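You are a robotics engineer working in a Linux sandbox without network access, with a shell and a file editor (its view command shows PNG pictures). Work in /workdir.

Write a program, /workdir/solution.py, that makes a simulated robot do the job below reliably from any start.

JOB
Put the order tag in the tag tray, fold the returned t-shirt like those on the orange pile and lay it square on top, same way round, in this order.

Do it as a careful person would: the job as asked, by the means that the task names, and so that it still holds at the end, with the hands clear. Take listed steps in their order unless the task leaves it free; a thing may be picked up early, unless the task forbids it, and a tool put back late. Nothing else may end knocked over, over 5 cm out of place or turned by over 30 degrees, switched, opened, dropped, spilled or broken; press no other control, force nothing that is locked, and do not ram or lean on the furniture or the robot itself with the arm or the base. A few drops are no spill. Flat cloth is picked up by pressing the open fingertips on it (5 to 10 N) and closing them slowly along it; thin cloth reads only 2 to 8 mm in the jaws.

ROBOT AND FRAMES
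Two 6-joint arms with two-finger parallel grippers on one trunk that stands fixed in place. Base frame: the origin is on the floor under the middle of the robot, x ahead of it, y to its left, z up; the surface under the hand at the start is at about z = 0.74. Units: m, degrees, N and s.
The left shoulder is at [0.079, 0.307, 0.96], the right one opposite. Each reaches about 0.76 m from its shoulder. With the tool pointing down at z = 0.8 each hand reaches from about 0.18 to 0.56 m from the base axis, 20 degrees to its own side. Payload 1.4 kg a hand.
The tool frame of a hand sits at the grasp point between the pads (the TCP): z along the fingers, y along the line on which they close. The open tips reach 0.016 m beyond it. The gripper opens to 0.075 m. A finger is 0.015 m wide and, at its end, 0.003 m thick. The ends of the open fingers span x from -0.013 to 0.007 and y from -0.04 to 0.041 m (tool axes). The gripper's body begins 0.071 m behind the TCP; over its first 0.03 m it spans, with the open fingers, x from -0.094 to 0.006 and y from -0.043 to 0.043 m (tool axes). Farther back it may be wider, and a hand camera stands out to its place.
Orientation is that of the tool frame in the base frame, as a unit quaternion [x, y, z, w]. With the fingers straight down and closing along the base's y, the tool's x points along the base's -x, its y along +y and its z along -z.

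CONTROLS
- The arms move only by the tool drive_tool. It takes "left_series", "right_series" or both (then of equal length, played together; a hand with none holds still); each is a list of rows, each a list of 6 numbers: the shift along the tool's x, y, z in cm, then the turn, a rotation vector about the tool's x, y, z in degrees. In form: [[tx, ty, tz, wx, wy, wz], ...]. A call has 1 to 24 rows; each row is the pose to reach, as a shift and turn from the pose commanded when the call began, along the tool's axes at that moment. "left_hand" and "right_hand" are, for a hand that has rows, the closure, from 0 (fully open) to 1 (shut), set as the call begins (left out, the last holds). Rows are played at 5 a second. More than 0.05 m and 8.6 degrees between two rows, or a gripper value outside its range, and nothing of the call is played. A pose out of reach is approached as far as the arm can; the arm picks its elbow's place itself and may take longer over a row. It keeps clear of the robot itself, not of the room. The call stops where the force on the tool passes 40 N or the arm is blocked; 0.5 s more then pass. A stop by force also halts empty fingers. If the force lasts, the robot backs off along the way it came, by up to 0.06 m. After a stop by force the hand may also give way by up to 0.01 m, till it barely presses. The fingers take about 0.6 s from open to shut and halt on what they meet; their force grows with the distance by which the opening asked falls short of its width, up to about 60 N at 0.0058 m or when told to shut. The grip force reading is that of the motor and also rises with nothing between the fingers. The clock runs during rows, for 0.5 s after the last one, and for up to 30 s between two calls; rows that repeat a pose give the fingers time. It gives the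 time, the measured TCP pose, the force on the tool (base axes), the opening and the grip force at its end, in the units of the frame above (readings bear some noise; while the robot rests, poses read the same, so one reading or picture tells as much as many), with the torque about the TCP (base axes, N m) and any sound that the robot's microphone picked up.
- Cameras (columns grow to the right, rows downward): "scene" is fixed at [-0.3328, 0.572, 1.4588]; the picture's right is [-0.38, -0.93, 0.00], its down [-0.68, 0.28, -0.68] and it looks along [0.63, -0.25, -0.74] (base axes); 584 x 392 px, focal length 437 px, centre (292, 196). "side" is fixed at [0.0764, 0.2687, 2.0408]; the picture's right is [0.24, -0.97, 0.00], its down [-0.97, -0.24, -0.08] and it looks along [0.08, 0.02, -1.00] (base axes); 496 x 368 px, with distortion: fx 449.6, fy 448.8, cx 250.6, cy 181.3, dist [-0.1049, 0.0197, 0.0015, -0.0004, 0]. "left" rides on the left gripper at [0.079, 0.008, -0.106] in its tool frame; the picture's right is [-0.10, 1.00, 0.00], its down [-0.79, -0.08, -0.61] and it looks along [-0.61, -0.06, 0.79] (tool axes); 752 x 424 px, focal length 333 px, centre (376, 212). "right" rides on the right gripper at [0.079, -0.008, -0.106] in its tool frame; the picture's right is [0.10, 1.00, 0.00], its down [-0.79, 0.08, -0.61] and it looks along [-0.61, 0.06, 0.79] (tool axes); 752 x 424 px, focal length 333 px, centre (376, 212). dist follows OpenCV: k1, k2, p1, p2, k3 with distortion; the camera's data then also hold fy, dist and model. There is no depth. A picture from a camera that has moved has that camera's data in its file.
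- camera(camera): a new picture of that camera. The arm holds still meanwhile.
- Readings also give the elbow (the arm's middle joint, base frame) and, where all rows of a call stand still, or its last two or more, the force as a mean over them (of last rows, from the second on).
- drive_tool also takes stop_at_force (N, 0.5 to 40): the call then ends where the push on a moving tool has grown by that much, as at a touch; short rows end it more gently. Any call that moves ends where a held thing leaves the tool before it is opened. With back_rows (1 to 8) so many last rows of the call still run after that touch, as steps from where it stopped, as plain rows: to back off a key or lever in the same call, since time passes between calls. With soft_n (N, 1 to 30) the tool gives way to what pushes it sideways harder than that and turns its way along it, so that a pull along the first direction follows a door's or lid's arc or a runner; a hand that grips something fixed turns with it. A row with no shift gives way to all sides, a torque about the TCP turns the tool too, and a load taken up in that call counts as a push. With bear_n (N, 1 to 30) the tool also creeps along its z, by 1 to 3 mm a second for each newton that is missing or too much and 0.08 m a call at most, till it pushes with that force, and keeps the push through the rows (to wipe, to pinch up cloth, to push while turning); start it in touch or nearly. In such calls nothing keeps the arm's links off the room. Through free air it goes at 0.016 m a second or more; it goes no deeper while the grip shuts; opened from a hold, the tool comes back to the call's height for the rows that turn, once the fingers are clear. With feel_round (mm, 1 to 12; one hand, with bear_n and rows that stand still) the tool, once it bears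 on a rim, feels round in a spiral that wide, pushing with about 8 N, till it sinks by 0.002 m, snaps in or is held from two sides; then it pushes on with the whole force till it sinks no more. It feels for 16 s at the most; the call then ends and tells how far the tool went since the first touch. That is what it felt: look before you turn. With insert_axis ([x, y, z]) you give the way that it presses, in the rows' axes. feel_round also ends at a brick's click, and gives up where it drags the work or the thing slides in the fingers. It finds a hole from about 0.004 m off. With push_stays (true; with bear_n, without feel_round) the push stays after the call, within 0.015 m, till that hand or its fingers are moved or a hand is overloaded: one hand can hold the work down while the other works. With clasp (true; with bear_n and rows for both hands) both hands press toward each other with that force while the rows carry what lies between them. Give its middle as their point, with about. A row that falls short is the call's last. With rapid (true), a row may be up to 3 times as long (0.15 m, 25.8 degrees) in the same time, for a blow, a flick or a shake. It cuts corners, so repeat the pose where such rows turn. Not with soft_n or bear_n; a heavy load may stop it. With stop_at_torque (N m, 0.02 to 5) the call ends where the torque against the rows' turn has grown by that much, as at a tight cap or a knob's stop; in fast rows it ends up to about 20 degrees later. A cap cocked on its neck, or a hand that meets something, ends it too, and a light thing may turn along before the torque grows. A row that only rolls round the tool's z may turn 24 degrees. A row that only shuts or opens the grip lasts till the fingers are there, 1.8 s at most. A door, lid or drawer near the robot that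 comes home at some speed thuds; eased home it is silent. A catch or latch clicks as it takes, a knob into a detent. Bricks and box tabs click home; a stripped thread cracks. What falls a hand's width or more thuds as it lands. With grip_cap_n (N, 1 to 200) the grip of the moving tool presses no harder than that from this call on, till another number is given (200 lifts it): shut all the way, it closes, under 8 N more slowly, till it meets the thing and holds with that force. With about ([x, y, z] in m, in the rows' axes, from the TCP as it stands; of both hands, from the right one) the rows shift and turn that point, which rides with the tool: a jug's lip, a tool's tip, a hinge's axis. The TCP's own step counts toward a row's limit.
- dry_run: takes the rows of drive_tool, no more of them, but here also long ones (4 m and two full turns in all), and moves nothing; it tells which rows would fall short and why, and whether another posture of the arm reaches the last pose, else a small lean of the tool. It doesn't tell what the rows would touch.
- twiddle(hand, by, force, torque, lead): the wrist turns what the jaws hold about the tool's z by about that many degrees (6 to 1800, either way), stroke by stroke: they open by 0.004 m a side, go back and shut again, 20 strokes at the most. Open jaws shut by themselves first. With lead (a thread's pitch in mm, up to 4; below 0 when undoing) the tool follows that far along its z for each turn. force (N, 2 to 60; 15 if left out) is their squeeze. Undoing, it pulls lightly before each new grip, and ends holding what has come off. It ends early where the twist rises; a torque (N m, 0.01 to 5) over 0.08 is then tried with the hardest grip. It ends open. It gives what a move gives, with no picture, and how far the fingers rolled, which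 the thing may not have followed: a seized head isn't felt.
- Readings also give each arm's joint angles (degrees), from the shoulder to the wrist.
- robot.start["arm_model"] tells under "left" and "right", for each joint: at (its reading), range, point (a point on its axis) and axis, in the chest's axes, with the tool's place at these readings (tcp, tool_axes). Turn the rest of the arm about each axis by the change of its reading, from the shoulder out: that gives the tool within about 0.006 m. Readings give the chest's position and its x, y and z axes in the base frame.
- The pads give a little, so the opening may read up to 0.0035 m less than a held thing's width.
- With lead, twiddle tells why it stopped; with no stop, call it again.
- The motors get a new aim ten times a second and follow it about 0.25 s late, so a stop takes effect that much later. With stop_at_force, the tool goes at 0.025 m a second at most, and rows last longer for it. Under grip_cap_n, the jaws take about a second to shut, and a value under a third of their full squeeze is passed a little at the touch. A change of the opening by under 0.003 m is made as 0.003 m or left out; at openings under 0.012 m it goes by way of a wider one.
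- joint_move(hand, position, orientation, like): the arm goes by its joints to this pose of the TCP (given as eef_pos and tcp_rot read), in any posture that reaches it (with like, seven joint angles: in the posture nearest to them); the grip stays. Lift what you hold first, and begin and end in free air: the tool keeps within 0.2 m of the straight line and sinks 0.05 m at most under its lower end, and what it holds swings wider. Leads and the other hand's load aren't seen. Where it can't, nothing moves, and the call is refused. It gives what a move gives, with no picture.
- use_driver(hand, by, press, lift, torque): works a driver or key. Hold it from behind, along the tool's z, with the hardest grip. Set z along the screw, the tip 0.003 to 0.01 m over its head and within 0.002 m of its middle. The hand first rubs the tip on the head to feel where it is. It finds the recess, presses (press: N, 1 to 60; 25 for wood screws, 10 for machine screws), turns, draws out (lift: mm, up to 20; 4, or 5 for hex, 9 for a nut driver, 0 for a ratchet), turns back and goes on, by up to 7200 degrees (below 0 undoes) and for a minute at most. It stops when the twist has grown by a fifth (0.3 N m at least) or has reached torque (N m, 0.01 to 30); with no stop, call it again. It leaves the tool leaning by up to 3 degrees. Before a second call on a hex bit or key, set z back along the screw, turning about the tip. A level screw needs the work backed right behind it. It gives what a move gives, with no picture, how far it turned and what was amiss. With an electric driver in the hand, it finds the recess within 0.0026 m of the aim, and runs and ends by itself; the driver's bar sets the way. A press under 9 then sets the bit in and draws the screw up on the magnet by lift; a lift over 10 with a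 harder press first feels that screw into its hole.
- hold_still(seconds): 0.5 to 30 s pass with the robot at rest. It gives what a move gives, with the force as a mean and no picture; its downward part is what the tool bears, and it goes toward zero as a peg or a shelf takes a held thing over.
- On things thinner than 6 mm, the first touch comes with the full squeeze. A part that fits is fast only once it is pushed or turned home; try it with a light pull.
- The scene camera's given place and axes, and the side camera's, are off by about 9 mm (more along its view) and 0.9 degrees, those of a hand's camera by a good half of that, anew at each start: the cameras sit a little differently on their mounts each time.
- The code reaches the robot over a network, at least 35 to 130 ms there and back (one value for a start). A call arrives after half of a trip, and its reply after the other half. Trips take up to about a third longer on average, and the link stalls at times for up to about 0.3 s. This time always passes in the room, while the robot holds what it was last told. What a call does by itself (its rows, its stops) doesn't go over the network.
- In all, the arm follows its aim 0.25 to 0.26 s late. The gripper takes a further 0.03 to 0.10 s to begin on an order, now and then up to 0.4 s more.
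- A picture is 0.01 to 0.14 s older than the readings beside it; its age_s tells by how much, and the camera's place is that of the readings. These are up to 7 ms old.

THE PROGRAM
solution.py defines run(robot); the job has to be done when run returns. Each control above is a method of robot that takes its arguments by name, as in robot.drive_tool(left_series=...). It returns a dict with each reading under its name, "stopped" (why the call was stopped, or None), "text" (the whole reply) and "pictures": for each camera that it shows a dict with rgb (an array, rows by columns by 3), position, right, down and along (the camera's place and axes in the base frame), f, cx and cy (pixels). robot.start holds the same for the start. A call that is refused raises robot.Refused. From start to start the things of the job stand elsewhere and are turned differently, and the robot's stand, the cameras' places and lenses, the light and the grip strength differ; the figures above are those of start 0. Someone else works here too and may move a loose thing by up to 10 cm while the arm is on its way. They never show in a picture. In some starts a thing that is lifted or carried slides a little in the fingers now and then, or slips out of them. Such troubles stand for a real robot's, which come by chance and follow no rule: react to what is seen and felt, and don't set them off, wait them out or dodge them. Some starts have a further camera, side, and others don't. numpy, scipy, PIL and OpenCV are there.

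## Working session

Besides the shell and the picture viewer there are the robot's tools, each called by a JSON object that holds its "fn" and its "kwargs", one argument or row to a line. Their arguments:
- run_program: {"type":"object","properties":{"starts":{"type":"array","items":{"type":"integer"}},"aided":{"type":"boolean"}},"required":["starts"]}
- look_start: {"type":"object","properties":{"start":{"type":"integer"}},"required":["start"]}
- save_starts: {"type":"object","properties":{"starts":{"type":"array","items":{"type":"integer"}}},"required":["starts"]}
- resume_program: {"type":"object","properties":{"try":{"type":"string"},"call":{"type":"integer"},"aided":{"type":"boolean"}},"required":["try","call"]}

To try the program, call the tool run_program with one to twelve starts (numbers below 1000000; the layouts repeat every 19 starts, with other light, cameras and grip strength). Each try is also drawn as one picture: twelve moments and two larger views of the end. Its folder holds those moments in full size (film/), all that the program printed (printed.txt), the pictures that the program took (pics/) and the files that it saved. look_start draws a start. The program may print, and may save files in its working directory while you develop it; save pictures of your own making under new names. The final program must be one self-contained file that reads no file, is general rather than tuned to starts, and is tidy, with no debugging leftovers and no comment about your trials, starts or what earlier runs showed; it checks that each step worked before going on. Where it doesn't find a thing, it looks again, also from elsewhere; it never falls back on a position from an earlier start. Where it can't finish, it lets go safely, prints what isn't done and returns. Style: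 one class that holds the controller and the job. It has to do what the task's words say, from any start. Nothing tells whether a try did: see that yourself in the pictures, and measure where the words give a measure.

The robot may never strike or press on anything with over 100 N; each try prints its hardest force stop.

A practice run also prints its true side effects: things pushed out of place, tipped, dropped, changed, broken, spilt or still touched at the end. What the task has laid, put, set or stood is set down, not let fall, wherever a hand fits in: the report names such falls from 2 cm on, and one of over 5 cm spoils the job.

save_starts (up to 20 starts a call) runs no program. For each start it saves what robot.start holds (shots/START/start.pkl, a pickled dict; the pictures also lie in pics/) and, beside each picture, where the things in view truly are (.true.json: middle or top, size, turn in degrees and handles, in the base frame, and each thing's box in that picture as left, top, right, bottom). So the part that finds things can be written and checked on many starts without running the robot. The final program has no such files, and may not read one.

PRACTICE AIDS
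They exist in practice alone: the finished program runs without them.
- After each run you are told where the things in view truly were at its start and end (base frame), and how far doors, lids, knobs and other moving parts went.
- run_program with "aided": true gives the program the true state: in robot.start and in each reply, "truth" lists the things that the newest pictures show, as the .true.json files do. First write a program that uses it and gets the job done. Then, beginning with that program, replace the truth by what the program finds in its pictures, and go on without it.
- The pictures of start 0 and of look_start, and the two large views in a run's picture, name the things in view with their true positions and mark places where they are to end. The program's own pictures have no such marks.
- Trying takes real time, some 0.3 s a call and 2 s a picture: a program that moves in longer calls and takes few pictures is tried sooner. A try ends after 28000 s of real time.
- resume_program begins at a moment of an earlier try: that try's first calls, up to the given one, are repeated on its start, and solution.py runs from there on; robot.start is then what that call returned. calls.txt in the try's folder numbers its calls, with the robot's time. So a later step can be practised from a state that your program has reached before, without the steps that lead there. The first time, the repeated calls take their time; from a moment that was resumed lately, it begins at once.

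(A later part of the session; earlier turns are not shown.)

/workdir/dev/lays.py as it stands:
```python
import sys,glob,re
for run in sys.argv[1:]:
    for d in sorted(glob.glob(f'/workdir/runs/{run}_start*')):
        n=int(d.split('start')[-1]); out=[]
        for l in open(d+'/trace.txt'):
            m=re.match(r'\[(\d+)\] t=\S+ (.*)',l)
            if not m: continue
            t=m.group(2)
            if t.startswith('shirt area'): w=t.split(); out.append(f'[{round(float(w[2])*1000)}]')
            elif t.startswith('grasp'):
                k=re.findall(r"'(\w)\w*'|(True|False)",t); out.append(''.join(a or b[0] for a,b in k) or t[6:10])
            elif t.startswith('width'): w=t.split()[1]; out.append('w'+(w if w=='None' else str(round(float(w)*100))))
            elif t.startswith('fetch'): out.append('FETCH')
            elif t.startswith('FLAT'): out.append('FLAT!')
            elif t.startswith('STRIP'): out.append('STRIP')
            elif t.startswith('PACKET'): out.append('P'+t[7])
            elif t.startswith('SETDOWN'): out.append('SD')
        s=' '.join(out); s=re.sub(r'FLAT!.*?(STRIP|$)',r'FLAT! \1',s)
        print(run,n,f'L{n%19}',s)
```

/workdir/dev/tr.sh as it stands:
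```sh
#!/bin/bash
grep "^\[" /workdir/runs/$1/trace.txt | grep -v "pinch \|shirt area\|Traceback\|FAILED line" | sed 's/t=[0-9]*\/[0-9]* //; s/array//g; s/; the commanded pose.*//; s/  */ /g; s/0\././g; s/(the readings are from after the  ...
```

```bash
cd /workdir; python dev/lays.py 041; for n in 78 89; do echo == $n; dev/tr.sh 041_start$n 220 | tail -32; done
```

```text
041 76 L0 [32] [41] None FETCH SD [47] None FETCH SD [49] None FETCH SD [52] None FETCH SD [50] None FETCH SD [53] None FETCH SD [53] None FETCH SD [61] None FETCH SD [63] None FETCH SD [63] None FETCH SD [62] None FETCH SD [65]
041 77 L1 [31] None FETCH [49] any w42 [70] any w41 [69] ssF w40 [72] shT w33 [119] ssF w35 [94] hhT w29 [138] FLAT! STRIP [42] PF SD [41] any w18 [52] any w26 [73] shF w27 [74] ssT w36 [121]
041 78 L2 [32] any w22 [57] any w42 [78] shT w36 [136] hhT wNone SD [62] any w36 [119] ssF w34 [130] hhT w29 [143] FLAT! STRIP [40] PT SD SD
041 79 L3 [33] any w21 [67] hhT w21 [48] None FETCH [52] any w47 [100] shT w31 [124] ssF w47 [111] hhT w30 [144] FLAT! STRIP [41] PF SD [40] any w17 [48] any w26 [70] ssF w34 [73] hhT w29 [129]
041 80 L4 [33] any w28 [67] hhT w33 [129] ssF w43 [133] hhT w29 [139] FLAT! STRIP [44] PF SD [44] any w32 [68] hsF w36 [140] hhF w29 [128] hsF w36 [131] hhT w31 [133] FLAT! STRIP [81] PF [80] PF [79] PF [39] PF SD [41] any w19 [54] any w29 [40]
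041 81 L5 [32] any w23 [73] hhF w22 [89] hsF w32 [127] hhT w28 [130] ssF w44 [129] hhT w29 [143] FLAT! STRIP [39] PF SD [40] any w16 SD [46] any w25 [61] any w37 [111] hhT w30 [138] FLAT! STRIP [70] PF [70] PF [36] PF [38] PT SD SD
041 82 L6 [31] None FETCH [41] None FETCH [45] any w40 [76] shF w38 [127] shF w30 [119] any w49 [92] shF w37 [126] shT w27 [115] shF w27 [115] any w48 [95] shF w35 [133]
041 83 L7 [31] [31] any w40 [96] shF w34 [125] shT w31 [130] hhT w26 [110] ssF w37 [137] hhT w29 [139] FLAT! STRIP [39] PF [40] PT [36] PF SD [39] [56] None FETCH SD [48] None FETCH SD [51] None FETCH SD [51] None FETCH
041 85 L9 SD SD SD SD SD
041 89 L13 [33] any w25 [59] any w40 [75] hsF w37 [131] hhF w29 [124] hsF w36 [133] hhT w32 [131] ssF w44 [138] hhT w30 [144] FLAT! STRIP [72] PF [36] PT SD SD
041 91 L15 [33] any w33 [90] hhT w19 [112] hhF w26 [131] hhT w28 [141] FLAT! STRIP [43] PF SD [43] any w19 [57] any w43 [78] hhT w30 [111] ssT w44 [115] hsF w35 [120] hhT w27 [126] ssF w43 [142]
041 94 L18 [33] any w25 [65] hhT w30 [133] hsF w36 [133] hsT w31 [130] hhT w31 [125] ssF w42 [126] hhT w28 [139] FLAT! STRIP [39] PT SD SD
== 78
[430] pile to [ .341 .024 -3.427]
[455] drag right [ .528 -.387 .813] [ .329 -.189 .813] tilt [2, 0, 0, 0, 0] [3, 10, 16, 20, 22, 24, 24, 22, 23, 24, 24, 23, 24, 23, 21, 23, 24, 24, 24, 21, 25]
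[459] pile guess [ .335 -.178 -3.401] seen [ .341 -.174 1.007] [ .351 -.177 . ] [[9.0, -16.0, 2.0], [13.0, -13.0, -1.0]]
[479] drag right [ .341 -.184 .813] [.341 .014 .813] tilt [0, 0, 0, 0, 0] [1, 12, 24, 20, 20, 18, 18, 19, 18, 20, 20, 20, 20, 21, 19, 24]
[484] pile guess [ .341 .024 -3.33 ] seen [ .336 .032 -5.704] [ .347 .02 -7. ] [[8.0, -23.0, 2.0], [14.0, -2.0, .0]]
[484] SLID True [-.005 .007 -2.278]
[493] pile guess [ .336 .032 -5.704] seen [ .336 .028 -6.156] [ .347 .02 -7. ] [[8.0, -23.0, 2.0], [14.0, -2.0, .0]]
[515] INSPECT True [-4.50e-02 5.00e-03 6.49e+00]
[515] JUDGE corners [[-99, -81], [86, -91], [91, 99], [-103, 87]] neck [94, 31] own [[93, 47], [86, -26], [-9, 6], [-64, 23]] z [10, 10, 7, 7, 12] top .039
[515] [ .346 .02 -7. ] [[9.0, -23.0, 2.0], [15.0, -2.0, .0]]
[515] STEP put_pile_back
[520] pile guess [ .336 .028 -6.156] seen [ .336 .021 -7.688] [ .346 .02 -7. ] [[9.0, -23.0, 2.0], [15.0, -2.0, .0]]
[520] pile to [ .534 -.374 22.711]
[535] pile guess [ .347 -.042 12.511] seen [ .352 -.029 11.247] [ .361 -.038 9. ] [[1.0, -14.0, 2.0], [15.0, -8.0, .0]]
[545] FAILED RuntimeError('a place is out of reach')
[545] SETDOWN {'left': False, 'right': False}
[547] STEP put_pile_back
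[551] pile guess [ .352 -.029 11.247] seen [ .388 -.125 14.757] [ .388 -.111 19. ] [[8.0, -11.0, 1.0], [13.0, -6.0, .0]]
[551] pile to [ .534 -.374 22.711]
[561] STOP stopped in row 10 (left hand): the force on the tool passed its limit at 40 N 
[561] SHORT left cmd [ .358 -.129 .757] read [ .343 -.1 .757] .678 [.7, -.7, -.7]
[566] pile guess [ .388 -.125 14.757] seen [ .442 -.179 28.434] [ .431 -.162 35. ] [[5.0, -13.0, 1.0], [9.0, -1.0, .0]]
[575] STOP stopped in row 11 (right hand): the force on the tool passed its limit at 40 N 
[575] SHORT right cmd [ .435 -.162 .755] read [ .426 -.137 .756] 1.91 [1.6, .3, .9]
[580] pile guess [ .442 -.179 28.434] seen [ .485 -.247 41.492] [ .48 -.238 31. ] [[5.0, -13.0, 1.0], [8.0, -1.0, .0]]
[588] FAILED RuntimeError('a place is out of reach')
[588] SETDOWN {'left': False, 'right': False}
[590] STEP put_tray_back
[590] tray from [ .424 .442 134.335] to [ .426 .274 133.854]
[606] TRAY True [ .43 .272 134.298] [.429, .264, .757] -46.0
[606] STEP rest
[608] end
== 89
[477] pile to [.334 .009 .661]
[491] SHORT right cmd [ .448 -.403 .782] read [ .514 -.444 .803] 18.348 [5.8, -9.3, 23.5]
[493] SHORT right cmd [ .513 -.444 .883] read [ .468 -.418 .86 ] 17.709 [-2.4, 1.8, .7]
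[493] drag right [ .543 -.538 .812] [ .337 -.243 .813] tilt [20, 2, 0, 0, 0] [4, 11, 18, 21, 18, 19, 17, 18, 20, 21, 24, 24]
[497] pile guess [ .565 -.448 -1.49 ] seen [ .521 -.419 -2.252] [ .529 -.42 -3. ] [[6.0, -1.0, 1.0], [11.0, -7.0, -2.0]]
[523] drag right [ .519 -.428 .813] [ .34 -.19 .813] tilt [6, 0, 0, 0, 0] [2, 9, 16, 17, 22, 22, 21, 21, 24, 22, 25, 23, 24, 24, 24, 21, 23, 25, 22, 23, 22, 24]
[527] pile guess [ .34 -.182 .656] seen [ .34 -.174 1.36 ] [ .351 -.175 1. ] [[9.0, -9.0, 1.0], [14.0, -6.0, -2.0]]
[550] drag right [ .34 -.184 .813] [ .334 -.001 .813] tilt [0, 0, 0, 0, 0] [8, 9, 21, 19, 21, 20, 18, 20, 20, 19, 19, 19, 19, 20, 21, 23, 24, 23, 25]
[555] pile guess [.336 .013 .662] seen [ .331 .026 -2.51 ] [ .342 .016 -4. ] [[7.0, -14.0, 2.0], [14.0, -12.0, -1.0]]
[570] pile guess [ .333 .007 -.629] seen [.332 .016 .349] [ .344 .005 -1. ] [[8.0, -11.0, 1.0], [13.0, -9.0, -1.0]]
[570] SLID True [-.002 .007 -.312]
[579] pile guess [.332 .016 .349] seen [.332 .011 .048] [ .344 .005 -1. ] [[8.0, -11.0, 1.0], [13.0, -9.0, -1.0]]
[601] INSPECT True [-.054 -.006 2.523]
[601] JUDGE corners [[-110, 89], [-99, -83], [88, -83], [99, 86]] neck [89, 3] own [[94, 45], [81, -25], [-36, -54], [-50, 48]] z [13, 11, 10, 16, 16] top .037
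[601] [ .343 .005 -1. ] [[8.0, -11.0, 1.0], [14.0, -1.0, -1.0]]
[601] STEP put_pile_back
[606] pile guess [.332 .011 .048] seen [ .333 .005 -1.68 ] [ .343 .005 -1. ] [[8.0, -11.0, 1.0], [14.0, -1.0, -1.0]]
[606] pile to [ .588 -.528 1.098]
[621] pile guess [ .351 -.062 14.117] seen [ .352 -.054 26.007] [ .362 -.056 24. ] [[5.0, -15.0, 2.0], [12.0, -12.0, .0]]
[631] FAILED RuntimeError('a place is out of reach')
[631] SETDOWN {'left': False, 'right': False}
[633] STEP put_pile_back
[637] pile guess [ .352 -.054 26.007] seen [ .416 -.121 34.044] [ .421 -.117 33. ] [[3.0, -7.0, 1.0], [9.0, -5.0, -1.0]]
[637] pile to [ .588 -.528 1.098]
[652] pile guess [ .46 -.187 34.044] seen [ .478 -.194 41.18 ] [ .481 -.188 4. ] [[3.0, -5.0, 1.0], [7.0, -4.0, .0]]
[662] FAILED RuntimeError('a place is out of reach')
[662] SETDOWN {'left': False, 'right': False}
[664] STEP put_tray_back
[664] tray from [ .523 .421 91.006] to [ .521 .248 9.363]
[680] TRAY True [ .525 .25 9.476] [.523, .243, .757] -9.0
[680] STEP rest
[682] end
```

```bash
cd /workdir; for n in 77 79 80 81 83 91 78 89 94; do echo == $n; grep -E "PACKET|FLAT|STRIP" runs/041_start$n/trace.txt | cut -c1-200; done; cat dev/folds.py; cat dev/calls.py
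```

```text
== 77
[355] t=528/1953 FLAT [ 6.68000e-01 -8.90000e-02  2.06477e+02]
[429] t=638/2260 STRIP
[455] t=682/2384 PACKET False [ 0.59  -0.127 23.233  0.206  0.2  ] out 0.012 sun None
    r=super().spread(*a); s.state('flat'); s.say('FLAT',r[1]); return r
    r=super().spread(*a); s.state('flat'); s.say('FLAT',r[1]); return r
== 79
[348] t=510/1960 FLAT [ 7.13000e-01 -7.00000e-03  1.78668e+02]
[400] t=590/2196 STRIP
[430] t=658/2394 PACKET False [ 0.65  -0.006  1.206  0.214  0.192] out 0.017 sun None
    r=super().spread(*a); s.state('flat'); s.say('FLAT',r[1]); return r
    r=super().spread(*a); s.state('flat'); s.say('FLAT',r[1]); return r
== 80
[241] t=354/1215 FLAT [ 6.7200e-01 -5.0000e-03  1.8007e+02]
[297] t=444/1544 STRIP
[322] t=486/1682 PACKET False [ 0.618 -0.018 -1.322  0.224  0.199] out 0.013 sun [-0.029  0.023  1.594]
[512] t=780/2752 FLAT [6.75000e-01 7.00000e-03 1.82116e+02]
[612] t=922/3103 STRIP
[637] t=957/3184 PACKET False [ 0.494 -0.007  6.949  0.376  0.202] out 0.043 sun None
[662] t=993/3250 PACKET False [ 4.930e-01 -6.000e-03  6.868e+00  3.680e-01  2.020e-01] out 0.051 sun None
[687] t=1026/3303 PACKET False [ 4.880e-01 -6.000e-03  7.856e+00  3.740e-01  1.970e-01] out 0.045 sun None
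[712] t=1068/3401 PACKET False [6.0100e-01 6.0000e-03 1.1768e+01 1.8900e-01 2.0600e-01] out 0.009 sun [-4.9000e-02 -3.0000e-03  1.7141e+01]
    r=super().spread(*a); s.state('flat'); s.say('FLAT',r[1]); return r
    r=super().spread(*a); s.state('flat'); s.say('FLAT',r[1]); return r
== 81
[319] t=472/1839 FLAT [6.7400e-01 1.0000e-03 1.8072e+02]
[372] t=550/2080 STRIP
[397] t=591/2237 PACKET False [ 0.613 -0.001 -0.314  0.217  0.175] out 0.023 sun [-0.025 -0.023 -2.123]
[546] t=818/3103 FLAT [6.84000e-01 3.00000e-03 1.84207e+02]
[597] t=892/3263 STRIP
[622] t=932/3341 PACKET False [ 0.481 -0.02   7.394  0.414  0.164] out 0.013 sun None
[647] t=968/3410 PACKET False [ 0.48  -0.021  7.814  0.414  0.166] out 0.012 sun None
[672] t=1006/3507 PACKET False [ 6.030e-01 -3.000e-03  9.381e+00  2.070e-01  1.780e-01] out 0.004 sun None
[697] t=1043/3623 PACKET True [ 0.545 -0.014  6.568  0.212  0.179] out 0.005 sun None
== 83
[367] t=547/1731 FLAT [6.74000e-01 1.01000e-01 1.51363e+02]
[440] t=658/2065 STRIP
[466] t=699/2198 PACKET False [  0.608   0.159 -24.211   0.201   0.194] out 0.013 sun [-0.052 -0.014  1.693]
[491] t=733/2305 PACKET True [  0.547   0.185 -29.792   0.203   0.192] out 0.01 sun [-5.200e-02 -1.000e-03 -1.487e+00]
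[753] t=1046/3364 PACKET False [  0.278   0.453 -45.123   0.156   0.249] out 0.031 sun [-0.039 -0.031  2.155]
    r=super().spread(*a); s.state('flat'); s.say('FLAT',r[1]); return r
== 91
[264] t=353/1136 FLAT [  0.677   0.    179.867]
[320] t=436/1415 STRIP
[345] t=476/1564 PACKET False [0.595 0.02  0.655 0.208 0.203] out 0.019 sun [-0.042 -0.016  3.75 ]
    r=super().spread(*a); s.state('flat'); s.say('FLAT',r[1]); return r
    r=super().spread(*a); s.state('flat'); s.say('FLAT',r[1]); return r
== 78
[348] t=525/1840 FLAT [ 6.7500e-01 -3.0000e-03  1.7802e+02]
[401] t=605/2083 STRIP
[426] t=652/2242 PACKET True [ 0.599  0.009 -3.427  0.216  0.185] out 0.009 sun [-4.20e-02  5.00e-03  6.81e+00]
== 89
[371] t=560/1993 FLAT [6.71000e-01 3.00000e-03 1.78947e+02]
[423] t=644/2264 STRIP
[448] t=683/2359 PACKET False [ 0.46   0.012 -1.387  0.393  0.173] out 0.03 sun None
[473] t=721/2474 PACKET True [0.587 0.012 0.661 0.206 0.176] out 0.007 sun [-0.042 -0.012 -0.729]
== 94
[352] t=512/1823 FLAT [7.19000e-01 2.00000e-03 1.80648e+02]
[405] t=596/2084 STRIP
[430] t=661/2261 PACKET True [0.637 0.009 1.887 0.205 0.192] out 0.008 sun [-0.027 -0.006 -3.132]
"""folds.py RUN starts [res]: the looks from FLAT on, one row per fold"""
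from seq import *
R=[]; res=float(sys.argv[3]) if len(sys.argv)>3 else 0.0018; cols=int(sys.argv[4]) if len(sys.argv)>4 else 6
for s in sys.argv[2].split(','):
    d=f'/workdir/runs/{sys.argv[1]}_start{s}'; L=Log(d,-1); N=[n for n,t,x in L.data if t=='shirt']; P=panels(d,res=res,size=0.54)
    for n in [n for n,t,x in L.states if t=='flat']:
        i=max(k for k,m in enumerate(N) if m<=n); stop=min([m for m,t,x in L.states if m>n and t in('flat','slid','laid','end')]+[1e9])
        r=[P[k]() for k in range(i,len(N)) if N[k]<=stop][:cols]; R+=r+[0*r[0]]*(cols-len(r))
save(R,cols)
"""calls.py RUN_startN a b: what was commanded and read"""
from rep import *
L=Log('/workdir/runs/'+sys.argv[1],-1)
for n in range(int(sys.argv[2]),int(sys.argv[3])+1):
    e=L.by[n]; k=e[2]; r=e[3]
    if e[1]=='camera': print(n,'cam',k['camera']); continue
    o={a:(len(v) if 'series' in a else round(v,2)) for a,v in k.items()}; s=f"{n} t={r['time_s']:.1f} {' '.join(a[:1]+a[-2:]+'='+str(v) for a,v in o.items())}"
    for h in M.HANDS:
        if h+'_series' in k:
            c=e[4][h]; s+=f" | {h[0]} cmd {np.round(c[0],3)} d {np.round(1000*(np.array(r[h+'_eef_pos'])-c[0]))} j {np.round(np.delete(r[h+'_joint angles'],2))} w {r[h+'_grip_width']} f {np.round(r[h+'_wrist_force'])}"
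    print(s.replace('. ',' ').replace('.]',']').replace('  ',' ').replace('  ',' '),{a:v for a,v in r.items() if a not in ('truth',) and isinstance(v,str)} or '')
```

```bash
cd /workdir/dev; OMP_NUM_THREADS=1 python calls.py 041_start78 536 566
```

```text
536 t=802.7 rid=1 les=6 lnd=1.0 | l cmd [0.309 0.096 0.855] d [-0 2 4] j [ 16 9 140 7 55 55] w 0.0 f [-0 0 1] 
537 t=804.1 les=4 | l cmd [0.309 0.096 0.776] d [-1 2 3] j [ 16 27 143 -15 55 55] w 0.0 f [0 0 1] 
538 t=805.0 les=1 | l cmd [0.31 0.094 0.764] d [-1 2 3] j [ 17 30 143 -18 55 55] w 0.0 f [-1 1 2] 
539 t=806.2 b_n=6 les=3 | l cmd [0.31 0.094 0.764] d [-1 -1 0] j [ 17 31 143 -19 55 55] w 0.0 f [-1 -0 1] 
540 t=807.4 b_n=6 les=3 | l cmd [0.311 0.091 0.761] d [-1 0 2] j [ 17 32 143 -20 55 56] w 0.0 f [-0 0 0] 
541 t=808.6 b_n=6 les=3 | l cmd [0.311 0.089 0.758] d [-1 1 2] j [ 18 33 142 -20 55 56] w 0.0 f [-1 1 2] 
542 t=809.9 b_n=6 les=3 | l cmd [0.312 0.087 0.756] d [-1 0 1] j [ 18 34 142 -21 56 56] w 0.0 f [-1 0 1] 
543 t=811.1 les=3 | l cmd [0.309 0.096 0.774] d [-1 2 4] j [ 16 28 143 -15 55 55] w 0.0 f [0 0 1] 
544 t=811.9 les=1 | l cmd [0.31 0.093 0.758] d [-2 3 4] j [ 17 32 143 -20 55 55] w 0.0 f [0 2 2] 
545 t=814.6 les=10 | l cmd [ 0.339 -0.028 0.758] d [-0 2 8] j [ 34 40 125 -20 62 73] w 0.0 f [-2 4 4] 
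546 t=817.0 rid=1 res=9 | r cmd [ 0.226 -0.469 1.043] d [-1 1 -2] j [-45 -3 93 83 91 3] w 0.0 f [-2 0 0] 
547 t=820.2 rid=1 les=12 | l cmd [0.234 0.457 1.044] d [-6 -7 7] j [-42 -6 93 85 91 4] w 0.0 f [-0 0 -0] 
548 t=822.6 rid=1 res=9 rnd=1.0 | r cmd [ 0.273 -0.159 1.063] d [-2 2 0] j [ 36 -4 88 82 90 -13] w 0.0 f [-0 -0 -1] 
549 cam right
550 t=824.4 rid=1 res=5 rnd=1.0 | r cmd [ 0.213 -0.093 1.064] d [ 0 -1 0] j [50 -4 88 82 89 20] w 0.0 f [-1 -1 -1] 
551 cam right
552 t=835.6 rid=1 les=17 lnd=1.0 | l cmd [ 0.299 -0.012 0.852] d [-1 -1 -3] j [ 47 10 142 -11 62 -105] w 0.0 f [0 0 2] 
553 t=837.1 les=4 | l cmd [ 0.299 -0.013 0.773] d [-1 1 -3] j [ 46 30 145 -33 61 -105] w 0.0 f [-1 -0 1] 
554 t=837.9 les=1 | l cmd [ 0.3 -0.014 0.767] d [-2 1 -4] j [ 46 31 145 -35 61 -105] w 0.0 f [-1 1 2] 
555 t=839.1 b_n=6 les=3 | l cmd [ 0.3 -0.014 0.767] d [-1 -3 -7] j [ 47 33 144 -36 61 -105] w 0.0 f [0 0 2] 
556 t=840.4 b_n=6 les=3 | l cmd [ 0.3 -0.022 0.759] d [-2 2 -1] j [ 47 33 144 -36 62 -105] w 0.0 f [-0 1 2] 
557 t=841.6 b_n=6 les=3 | l cmd [ 0.3 -0.025 0.756] d [-2 2 -2] j [ 48 35 143 -37 62 -104] w 0.0 f [-0 1 1] 
558 t=842.8 b_n=6 les=3 | l cmd [ 0.3 -0.029 0.753] d [-2 3 -1] j [ 48 35 143 -37 62 -104] w 0.0 f [-4 8 10] 
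559 t=844.0 les=3 | l cmd [ 0.299 -0.013 0.769] d [-1 5 1] j [ 46 29 146 -34 61 -106] w 0.0 f [1 0 2] 
560 t=844.9 les=1 | l cmd [ 0.3 -0.018 0.756] d [-2 5 1] j [ 46 33 145 -36 61 -106] w 0.0 f [0 1 2] 
561 t=847.4 les=10 | l cmd [ 0.358 -0.129 0.757] d [-16 29 1] j [ 50 43 121 -24 63 -102] w 0.0099 f [ 1 -1 -1] {'stopped': 'stopped in row 10 (left hand): the force on the tool passed its limit at 40 N (the readings are from after the stop); the commanded pose is now the measured one', 'stops so far': '1, the hardest at 40 N', 'stopped in row 10 (left hand)': 'the force on the tool passed its limit at 40 N (the readings are from after the stop); the commanded pose is now the measured one'}
562 t=849.0 les=5 | l cmd [ 0.331 -0.071 0.857] d [-1 1 -5] j [ 49 21 126 -6 62 -103] w 0.0 f [-1 -1 -1] {'stops so far': '1, the hardest at 40 N'}
563 t=850.7 rid=1 res=5 rnd=1.0 | r cmd [ 0.276 -0.227 1.062] d [1 1 0] j [ 22 -9 93 83 91 -13] w 0.0 f [1 1 1] {'stops so far': '1, the hardest at 40 N'}
564 cam right
565 t=852.6 rid=1 res=5 rnd=1.0 | r cmd [ 0.239 -0.155 1.063] d [ 1 -2 0] j [35 -9 93 83 90 19] w 0.0 f [-1 -0 -1] {'stops so far': '1, the hardest at 40 N'}
566 cam right
```

```bash
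cd /workdir/dev; OMP_NUM_THREADS=1 python folds.py 041 77,79,80,81,91 0.0021 6
```

```text
(no output)
```

View /workdir/tmp/m.png

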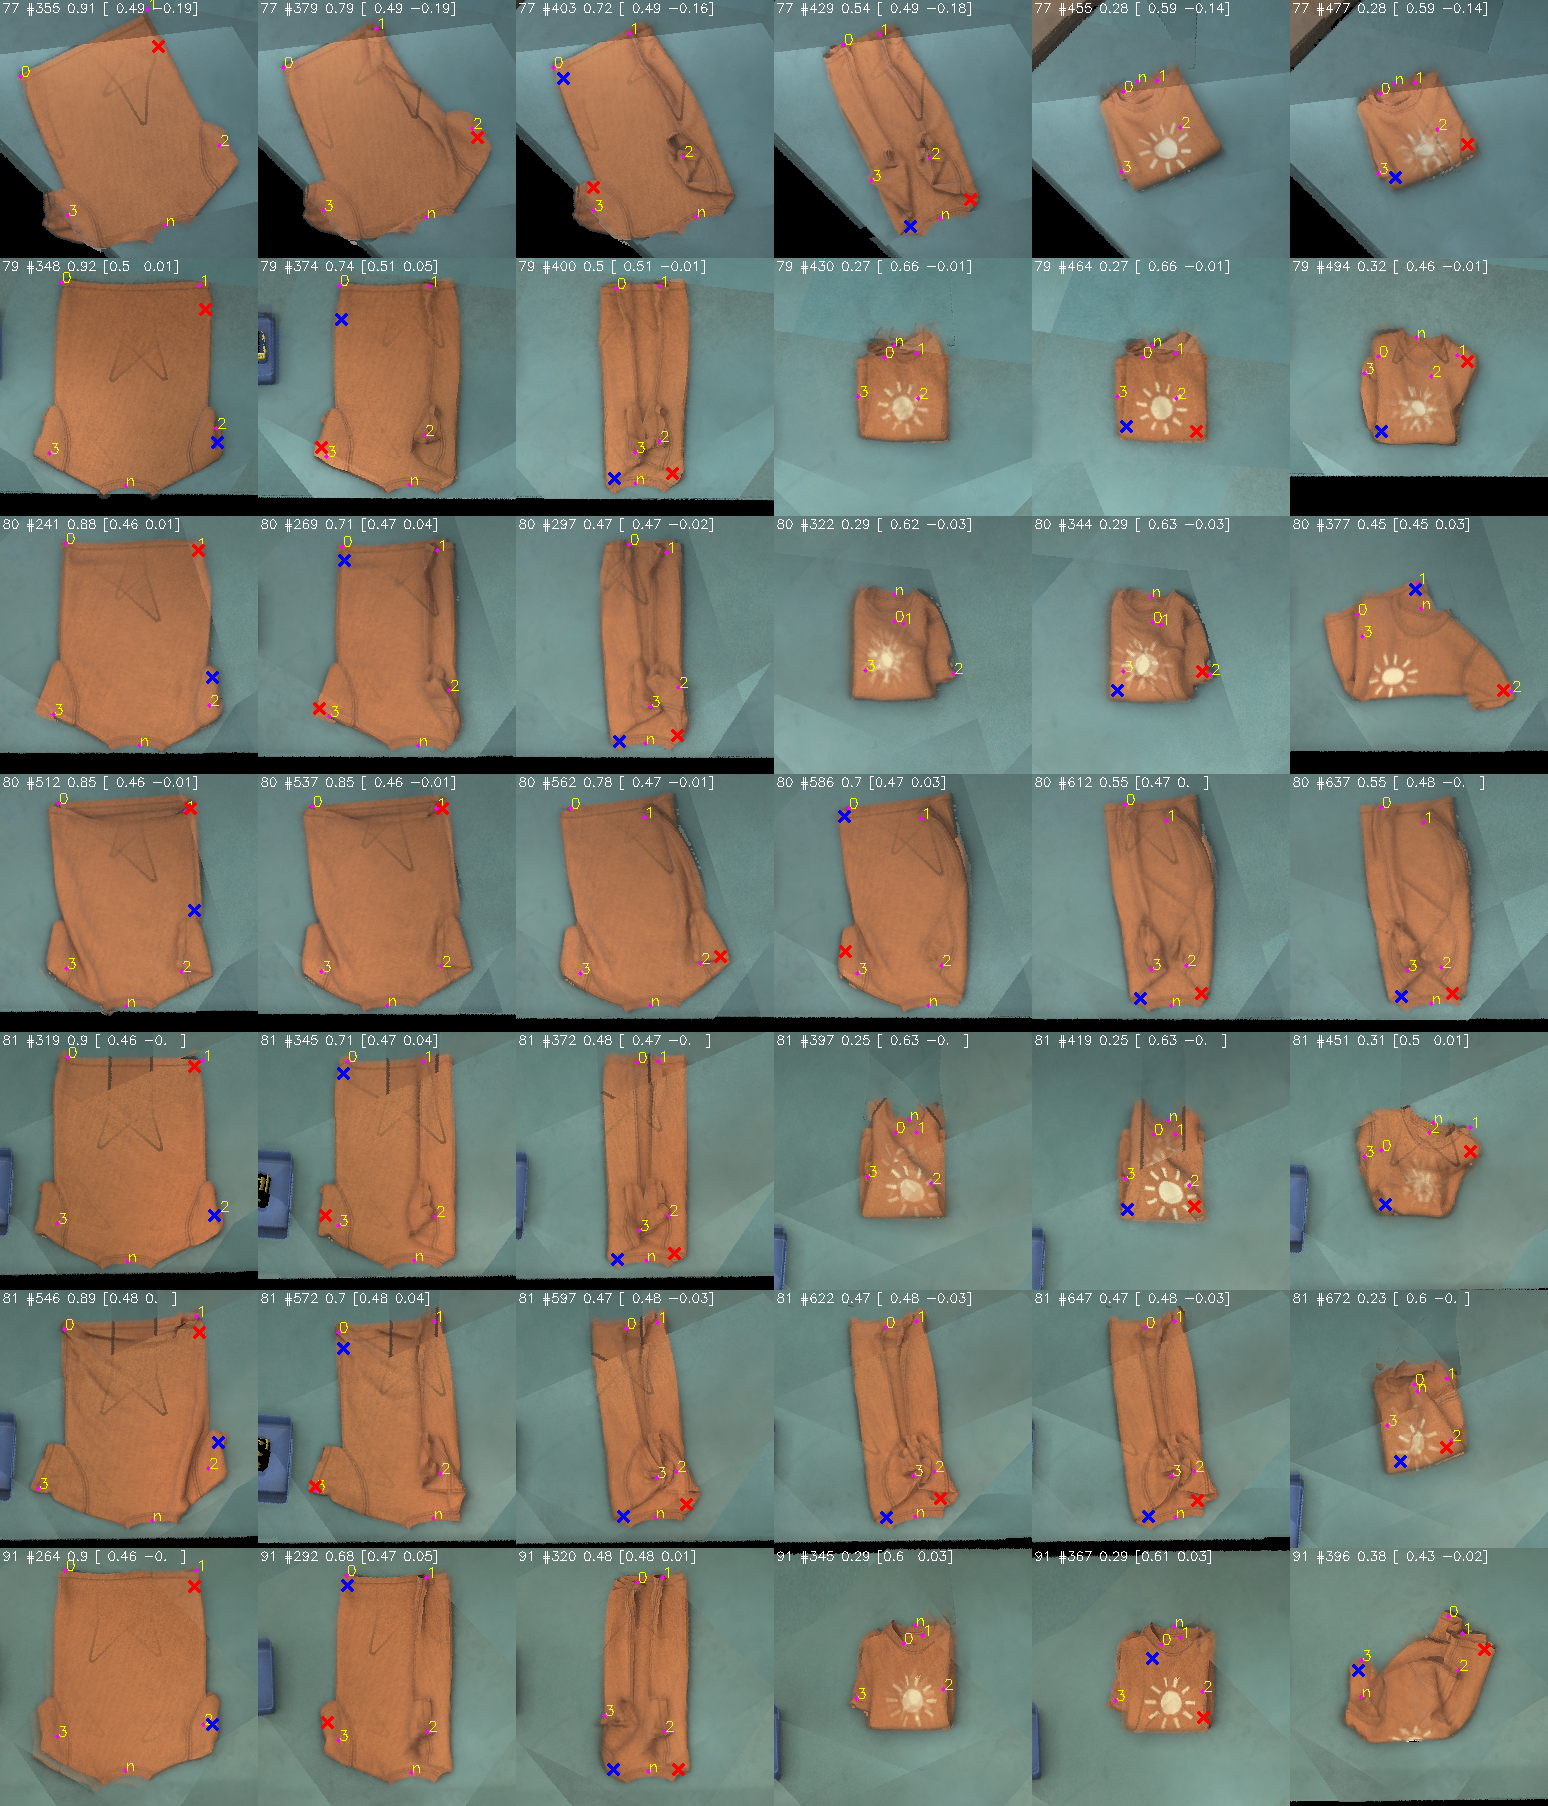

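```bash
cd /workdir/dev; OMP_NUM_THREADS=1 python calls.py 041_start78 567 590 | cut -c1-150; OMP_NUM_THREADS=1 python calls.py 041_start89 607 631 | cut -c1-150;  cat ../tmp/t75.py
```

```text
567 t=857.5 rid=1 les=19 | l cmd [0.234 0.457 1.044] d [-0 -1 4] j [-42 -4 92 85 91 3] w 0.0 f [ 0 -0 -1] {'stops so far': '1, the hardest at 40 N'}
568 t=859.3 rid=1 res=6 rnd=1.0 | r cmd [ 0.373 -0.05 0.851] d [0 0 3] j [ 54 45 80 58 131 10] w 0.0 f [-0 1 1] {'stops so far': '1, the hardest at 40
569 t=860.7 res=4 | r cmd [ 0.373 -0.048 0.772] d [-1 1 0] j [ 54 54 84 46 131 10] w 0.0 f [-2 -2 0] {'stops so far': '1, the hardest at 40 N'}
570 t=861.5 res=1 | r cmd [ 0.373 -0.049 0.763] d [-0 1 1] j [ 54 55 84 44 131 10] w 0.0 f [-1 1 -0] {'stops so far': '1, the hardest at 40 N'}
571 t=862.8 b_n=6 res=3 | r cmd [ 0.373 -0.049 0.763] d [ 3 -2 -5] j [ 53 56 84 42 131 9] w 0.0 f [-3 -2 1] {'stops so far': '1, the hardest at 40 N'}
572 t=864.0 b_n=6 res=3 | r cmd [ 0.379 -0.054 0.755] d [ 1 0 -1] j [ 53 56 85 41 131 8] w 0.0 f [-2 1 5] {'stops so far': '1, the hardest at 40 N'}
573 t=865.2 res=3 | r cmd [ 0.373 -0.048 0.771] d [-1 1 3] j [ 54 54 84 46 131 10] w 0.0 f [-1 -1 1] {'stops so far': '1, the hardest at 40 N'}
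574 t=866.0 res=1 | r cmd [ 0.373 -0.05 0.756] d [-1 2 3] j [ 54 56 84 43 131 10] w 0.0 f [ 0 -0 1] {'stops so far': '1, the hardest at 40 N'}
575 t=868.9 res=11 | r cmd [ 0.435 -0.162 0.755] d [-9 25 1] j [ 40 48 101 21 130 -8] w 0.0 f [2 0 1] {'stopped': 'stopped in row 11 (right hand): the
576 t=870.6 res=5 | r cmd [ 0.412 -0.112 0.857] d [ 0 -0 -5] j [ 44 37 94 42 130 -4] w 0.0 f [ 0 0 -2] {'stops so far': '2, the hardest at 40 N'}
577 t=872.4 rid=1 res=6 rnd=1.0 | r cmd [ 0.314 -0.264 1.062] d [ 2 -1 -1] j [ 11 -3 88 82 91 -14] w 0.0 f [ 0 -1 -1] {'stops so far': '2, the hardest
578 cam right
579 t=874.2 rid=1 res=5 rnd=1.0 | r cmd [ 0.288 -0.178 1.062] d [ 1 -1 -0] j [24 -3 88 82 89 19] w 0.0 f [ 0 0 -0] {'stops so far': '2, the hardest at
580 cam right
581 t=877.0 rid=1 res=9 rnd=1.0 | r cmd [ 0.435 -0.098 0.851] d [-1 1 1] j [ 44 42 86 44 131 -7] w 0.0 f [-0 0 1] {'stops so far': '2, the hardest at 
582 t=878.4 res=4 | r cmd [ 0.435 -0.097 0.772] d [-1 2 1] j [ 44 51 89 32 131 -7] w 0.0 f [ 0 -0 1] {'stops so far': '2, the hardest at 40 N'}
583 t=879.2 res=1 | r cmd [ 0.437 -0.098 0.763] d [-2 2 1] j [ 44 52 90 30 131 -7] w 0.0 f [-0 -0 1] {'stops so far': '2, the hardest at 40 N'}
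584 t=880.5 b_n=6 res=3 | r cmd [ 0.437 -0.098 0.763] d [ 2 -2 -5] j [ 43 53 90 28 131 -8] w 0.0 f [-0 -1 1] {'stops so far': '2, the hardest at 40 N'
585 t=881.7 b_n=6 res=3 | r cmd [ 0.442 -0.102 0.755] d [-1 0 -0] j [ 43 54 90 28 131 -9] w 0.0 f [-5 1 6] {'stops so far': '2, the hardest at 40 N'}
586 t=882.9 res=3 | r cmd [ 0.435 -0.097 0.771] d [-1 1 0] j [ 44 52 90 31 131 -7] w 0.0 f [-1 -1 1] {'stops so far': '2, the hardest at 40 N'}
587 t=883.7 res=1 | r cmd [ 0.436 -0.097 0.759] d [-1 1 1] j [ 44 53 90 29 131 -7] w 0.0 f [-0 -1 1] {'stops so far': '2, the hardest at 40 N'}
588 t=886.4 res=10 | r cmd [ 0.514 -0.198 0.759] d [-2 4 -0] j [ 28 52 93 13 128 -27] w 0.0 f [-2 0 1] {'stops so far': '2, the hardest at 40 N'}
589 t=887.5 rid=1 les=2 | l cmd [0.234 0.457 1.044] d [ 0 -0 -0] j [-42 -4 93 84 90 3] w 0.0 f [-1 -1 -1] {'stops so far': '2, the hardest at 40 N'}
590 t=890.8 rid=1 res=12 | r cmd [ 0.226 -0.469 1.043] d [ 4 -2 5] j [-44 -2 90 84 93 3] w 0.0 f [ 1 -2 0] {'stops so far': '2, the hardest at 40 N'}
607 t=895.6 rid=1 les=13 lnd=1.0 | l cmd [0.277 0.136 0.856] d [-1 2 1] j [ 15 -8 153 13 68 89] w 0.0 f [-1 1 0] 
608 t=897.0 les=4 | l cmd [0.277 0.135 0.778] d [-1 0 1] j [ 15 16 159 -16 68 89] w 0.0 f [0 1 1] 
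609 t=897.8 les=1 | l cmd [0.277 0.135 0.769] d [-1 1 -0] j [ 15 19 159 -20 68 89] w 0.0 f [0 0 1] 
610 t=899.0 b_n=6 les=3 | l cmd [0.277 0.135 0.769] d [-1 0 -2] j [ 15 20 159 -21 68 89] w 0.0 f [-1 -0 1] 
611 t=900.2 b_n=6 les=3 | l cmd [0.279 0.132 0.763] d [-3 1 0] j [ 16 22 159 -22 68 90] w 0.0 f [0 0 1] 
612 t=901.4 b_n=6 les=3 | l cmd [0.28 0.13 0.759] d [-2 1 1] j [ 16 23 159 -23 68 90] w 0.0 f [-0 1 1] 
613 t=902.6 b_n=6 les=3 | l cmd [0.281 0.129 0.757] d [-2 1 1] j [ 16 24 158 -24 68 91] w 0.0 f [-1 2 4] 
614 t=903.8 les=3 | l cmd [0.277 0.135 0.775] d [-2 3 4] j [ 15 15 160 -16 68 90] w 0.0 f [-1 -0 2] 
615 t=904.8 les=2 | l cmd [0.279 0.133 0.76 ] d [-2 3 4] j [ 15 21 159 -22 68 90] w 0.0 f [-0 1 1] 
616 t=907.4 les=10 | l cmd [0.3 0.009 0.762] d [-5 5 2] j [ 39 29 143 -20 78 112] w 0.0 f [-2 2 1] 
617 t=909.1 les=5 | l cmd [0.298 0.039 0.86 ] d [-1 2 0] j [ 34 4 143 5 75 109] w 0.0 f [-0 -1 -1] 
618 t=911.5 rid=1 res=9 rnd=1.0 | r cmd [ 0.268 -0.183 1.06 ] d [-3 2 2] j [ 34 -7 92 83 90 -18] w 0.0 f [-0 -0 -1] 
619 cam right
620 t=913.3 rid=1 res=5 rnd=1.0 | r cmd [ 0.217 -0.121 1.06 ] d [-1 -1 0] j [45 -7 92 83 89 13] w 0.0 f [-2 -1 -0] 
621 cam right
622 t=917.8 rid=1 les=18 lnd=1.0 | l cmd [0.271 0.05 0.854] d [-2 3 3] j [ 32 2 147 6 41 -105] w 0.0 f [ 1 -0 1] 
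623 t=919.3 les=4 | l cmd [0.271 0.05 0.775] d [-1 2 2] j [ 32 23 151 -19 41 -105] w 0.0 f [0 0 2] 
624 t=920.1 les=1 | l cmd [0.273 0.047 0.764] d [-1 2 3] j [ 32 26 151 -22 41 -105] w 0.0 f [-0 0 2] 
625 t=921.3 b_n=6 les=3 | l cmd [0.273 0.047 0.764] d [-2 -2 -0] j [ 33 27 150 -24 41 -104] w 0.0 f [-0 1 1] 
626 t=922.5 b_n=6 les=3 | l cmd [0.271 0.042 0.76 ] d [-2 -1 2] j [ 34 28 150 -25 41 -103] w 0.0 f [ 0 -0 1] 
627 t=923.8 b_n=6 les=3 | l cmd [0.271 0.038 0.757] d [-3 -0 2] j [ 35 29 150 -27 41 -102] w 0.0 f [0 1 1] 
628 t=925.0 b_n=6 les=3 | l cmd [0.27 0.034 0.755] d [-2 0 3] j [ 35 30 150 -28 41 -101] w 0.0 f [-1 6 8] 
629 t=926.2 les=3 | l cmd [0.271 0.05 0.774] d [-0 2 3] j [ 32 23 151 -19 40 -105] w 0.0 f [ 0 -1 1] 
630 t=927.0 les=1 | l cmd [0.272 0.048 0.759] d [-1 3 3] j [ 32 28 151 -23 41 -105] w 0.0 f [-1 1 2] 
631 t=930.0 les=12 | l cmd [ 0.345 -0.058 0.76 ] d [-4 5 2] j [ 40 40 122 -15 44 -94] w 0.0 f [-1 2 0] 
import sys,time; sys.path.insert(0,'/workdir/dev')
from rep import *
from scipy.spatial.transform import Rotation as Ro
D=pickle.load(open('/workdir/tmp/surveys.pkl','rb'))
for d in sys.argv[1:]:
    L=Log('/workdir/runs/'+d); b=L.b; b.errors,b.places,b.table=pickle.load(open(f'/workdir/tmp/recal_{d}.pkl','rb'))
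    def z(h,p,a): p,a=b.true_pose(h,(p,a),b.errors[h]); return 1000*((p+M.FINGER_END@a.T)[:,2].min()-.74)
    zr=lambda h,r:z(h,np.array(r[h+'_eef_pos']),Ro.from_quat(r[h+'_tcp_rot']).as_matrix())
    Z={h:np.median([z(h,p,a) for g,p,a,f in D[d]['contacts'] if g==h]) for h in M.HANDS}; print(d,Z)
    def piles(n):
        for k in range(n,n+9):
            T=sorted([t for t in L.by.get(k,[0]*3+[{}])[3].get('truth') or [] if t['name'].startswith('folded')],key=lambda t:-t['centre'][2])
            if len(T)==3 and L.by[k][1]=='camera': return [int(1000*np.linalg.norm(np.subtract(T[i]['centre'][:2],T[i+1]['centre'][:2]))) for i in(0,1)]
    out=[]
    for n,e in L.by.items():
        if e[1]!='drive_tool' or 'bear_n' in e[2] or n-1 not in L.by or L.by[n-1][1]!='drive_tool': continue
        hs=[h for h in M.HANDS if h+'_series' in e[2]]
        if len(hs)!=1: continue
        h=hs[0]; r=e[3]; p=L.by[n-1][3]
        if r[h+'_grip_width']<0.0008 and zr(h,p)<20 and zr(h,r)<20 and (np.linalg.norm(np.subtract(r[h+'_eef_pos'],p[h+'_eef_pos'])[:2])>.02 or r['stopped']):
            out.append(f"{h[0]} r{b.radius(h,r[h+'_eef_pos']):.2f} z{zr(h,p)-Z[h]:.0f}>{zr(h,r)-Z[h]:.0f}{' STOP' if r['stopped'] else ''} {piles(n)}")
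    print('   '+'; '.join(out[:26]))
```

```bash
cd /workdir; dev/tr.sh 041_start94 200 | tail -32 | grep -v STEP; dev/tr.sh 041_start81 200 | tail -32| grep -v STEP
```

```text
[352] FLAT [7.19000e-01 2.00000e-03 1.80648e+02]
[405] STRIP
[430] PACKET True [.637 .009 1.887 .205 .192] out .008 sun [-.027 -.006 -3.132]
[434] pile guess [ .575 -.566 26.923] seen [ .574 -.566 26.834] [ .58 -.548 26. ] [[1.0, -11.0, 1.0], [8.0, -5.0, -2.0]]
[434] pile to [3.850e-01 1.000e-03 1.887e+00]
[465] drag right [ .557 -.558 .812] [ .39 -.17 .813] tilt [22, 2, 0, 0, 0] [7, 14, 20, 21, 16, 17, 17, 18, 19, 22, 22, 25, 25, 27, 28, 26, 27, 26, 26, 25, 24, 23, 23, 22, 23, 21, 22]
[469] pile guess [ .403 -.18 1.912] seen [ .393 -.174 1.536] [ .4 -.165 1. ] [[8.0, -16.0, 2.0], [14.0, -15.0, 1.0]]
[485] STOP stopped in row 2 (right hand): the force on the tool passed its limit at 40 N 
[485] SHORT right cmd [.406 .053 .787] read [.382 .006 .816] 11.364 [4.2, 3.7, 7.6]
[487] drag right [ .394 -.184 .813] [ .385 -.009 .813] tilt [0, 0, 0, 0, 0] [9, 16, 23, 22, 20, 23, 18, 20, 18, 20, 20, 20, 19, 8]
[491] pile guess [ .383 -.014 5.713] seen [ .377 -.007 -1.916] [ .385 . -2. ] [[7.0, -21.0, 2.0], [9.0, -27.0, 1.0]]
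[491] SLID True [-.008 -.008 -3.802]
[501] pile guess [ .377 -.007 -1.916] seen [ .379 -.003 -1.707] [ .385 . -2. ] [[7.0, -21.0, 2.0], [9.0, -27.0, 1.0]]
[523] INSPECT True [-.044 -.007 -1.917]
[523] JUDGE corners [[-101, 93], [-101, -89], [98, -80], [80, 106]] neck [94, -7] own [[85, 67], [87, -31], [-9, 5], [-34, 25]] z [10, 10, 5, 5, 10] top .04
[523] [ .385 . -2. ] [[7.0, -21.0, 2.0], [9.0, -27.0, 1.0]]
[527] pile guess [ .379 -.003 -1.707] seen [ 3.7800e-01 -1.2000e-02 -1.7019e+01] [ .385 . -2. ] [[7.0, -21.0, 2.0], [9.0, -27.0, 1.0]]
[527] pile to [ .574 -.566 26.834]
[537] FAILED RuntimeError('a place is out of reach')
[537] SETDOWN {'left': False, 'right': False}
[543] pile guess [ 3.7800e-01 -1.2000e-02 -1.7019e+01] seen [ .402 -.07 12.425] [ .392 -.021 21. ] [[-8.0, -34.0, -7.0], [-4.0, -37.0, -8.0]]
[543] pile to [ .574 -.566 26.834]
[556] pile guess [ .432 -.14 21.321] seen [ .437 -.094 3.149] [ .417 -.11 24. ] [[3.0, -74.0, .0], [5.0, -56.0, .0]]
[566] FAILED RuntimeError('a place is out of reach')
[566] SETDOWN {'left': False, 'right': False}
[568] tray from [.526 .36 1.85 ] to [.524 .203 2.368]
[584] TRAY True [.531 .201 2.928] [.521, .204, .757] -177.0
[586] end
[630] EMPTY ['left']
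[647] PACKET False [ .48 -.021 7.814 .414 .166] out .012 sun None
[672] PACKET False [ 6.030e-01 -3.000e-03 9.381e+00 2.070e-01 1.780e-01] out .004 sun None
[697] PACKET True [ .545 -.014 6.568 .212 .179] out .005 sun None
[701] pile guess [ .494 -.548 -14.557] seen [ .494 -.547 -14.483] [ .497 -.552 -16. ] [[4.0, -11.0, 1.0], [9.0, -3.0, -2.0]]
[701] pile to [ .291 -.043 6.568]
[730] drag right [ .509 -.559 .813] [ .341 -.228 .813] tilt [12, 0, 0, 0, 0] [8, 16, 19, 21, 20, 18, 20, 19, 22, 23, 24, 24, 24, 25, 25, 24, 24, 23, 24, 23, 23, 24, 24, 24, 22]
[734] pile guess [ .323 -.213 6.547] seen [ .32 -.217 1.06 ] [ .331 -.217 9. ] [[17.0, -28.0, -1.0], [23.0, -25.0, -4.0]]
[752] drag right [ .361 -.22 .813] [ .332 -.048 .813] tilt [0, 0, 0, 0, 0] [18, 21, 20, 20, 21, 21, 19, 20, 18, 20, 20, 19, 20, 19]
[756] pile guess [ .288 -.045 6.572] seen [ .285 -.041 8.899] [ .3 -.041 8. ] [[17.0, -31.0, -1.0], [23.0, -29.0, -4.0]]
[756] SLID True [-6.000e-03 2.000e-03 2.331e+00]
[766] pile guess [ .285 -.041 8.899] seen [ .286 -.037 9.199] [ .3 -.041 8. ] [[17.0, -31.0, -1.0], [23.0, -29.0, -4.0]]
[788] INSPECT True [-.057 .012 4.54 ]
[788] JUDGE corners [[-97, 82], [-88, -84], [93, -82], [84, 94]] neck [104, 15] own [[77, -1], [84, -59], [-45, -61], [-8, 73]] z [5, 21, 15, 17, 6] top .045
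[788] [ .291 -.04 7. ] [[2.0, -31.0, -1.0], [27.0, -28.0, -3.0]]
[792] pile guess [ .286 -.037 9.199] seen [ .283 -.052 -9.614] [ .291 -.04 7. ] [[2.0, -31.0, -1.0], [27.0, -28.0, -3.0]]
[792] pile to [ .494 -.547 -14.483]
[806] pile guess [ .296 .027 -9.614] seen [ .311 .057 -11.487] [ .315 .05 -14. ] [[17.0, -38.0, -1.0], [22.0, -32.0, -3.0]]
[821] pile guess [ .317 -.012 4.311] seen [ 3.120e-01 -2.000e-03 5.574e+00] [ .317 -.006 3. ] [[13.0, -22.0, -1.0], [15.0, -16.0, -3.0]]
[831] FAILED RuntimeError('a place is out of reach')
[831] SETDOWN {'left': False, 'right': False}
[841] pile guess [ 3.120e-01 -2.000e-03 5.574e+00] seen [ .324 -.092 9.818] [ .326 -.08 8. ] [[13.0, -17.0, -1.0], [16.0, -13.0, -3.0]]
[841] pile to [ .494 -.547 -14.483]
[851] FAILED RuntimeError('a place is out of reach')
[851] SETDOWN {'left': False, 'right': False}
[853] tray from [ .403 .316 -3.824] to [ .402 .235 -4.182]
[869] TRAY True [ .405 .234 -3.633] [.409, .224, .757] -5.0
[871] end
```

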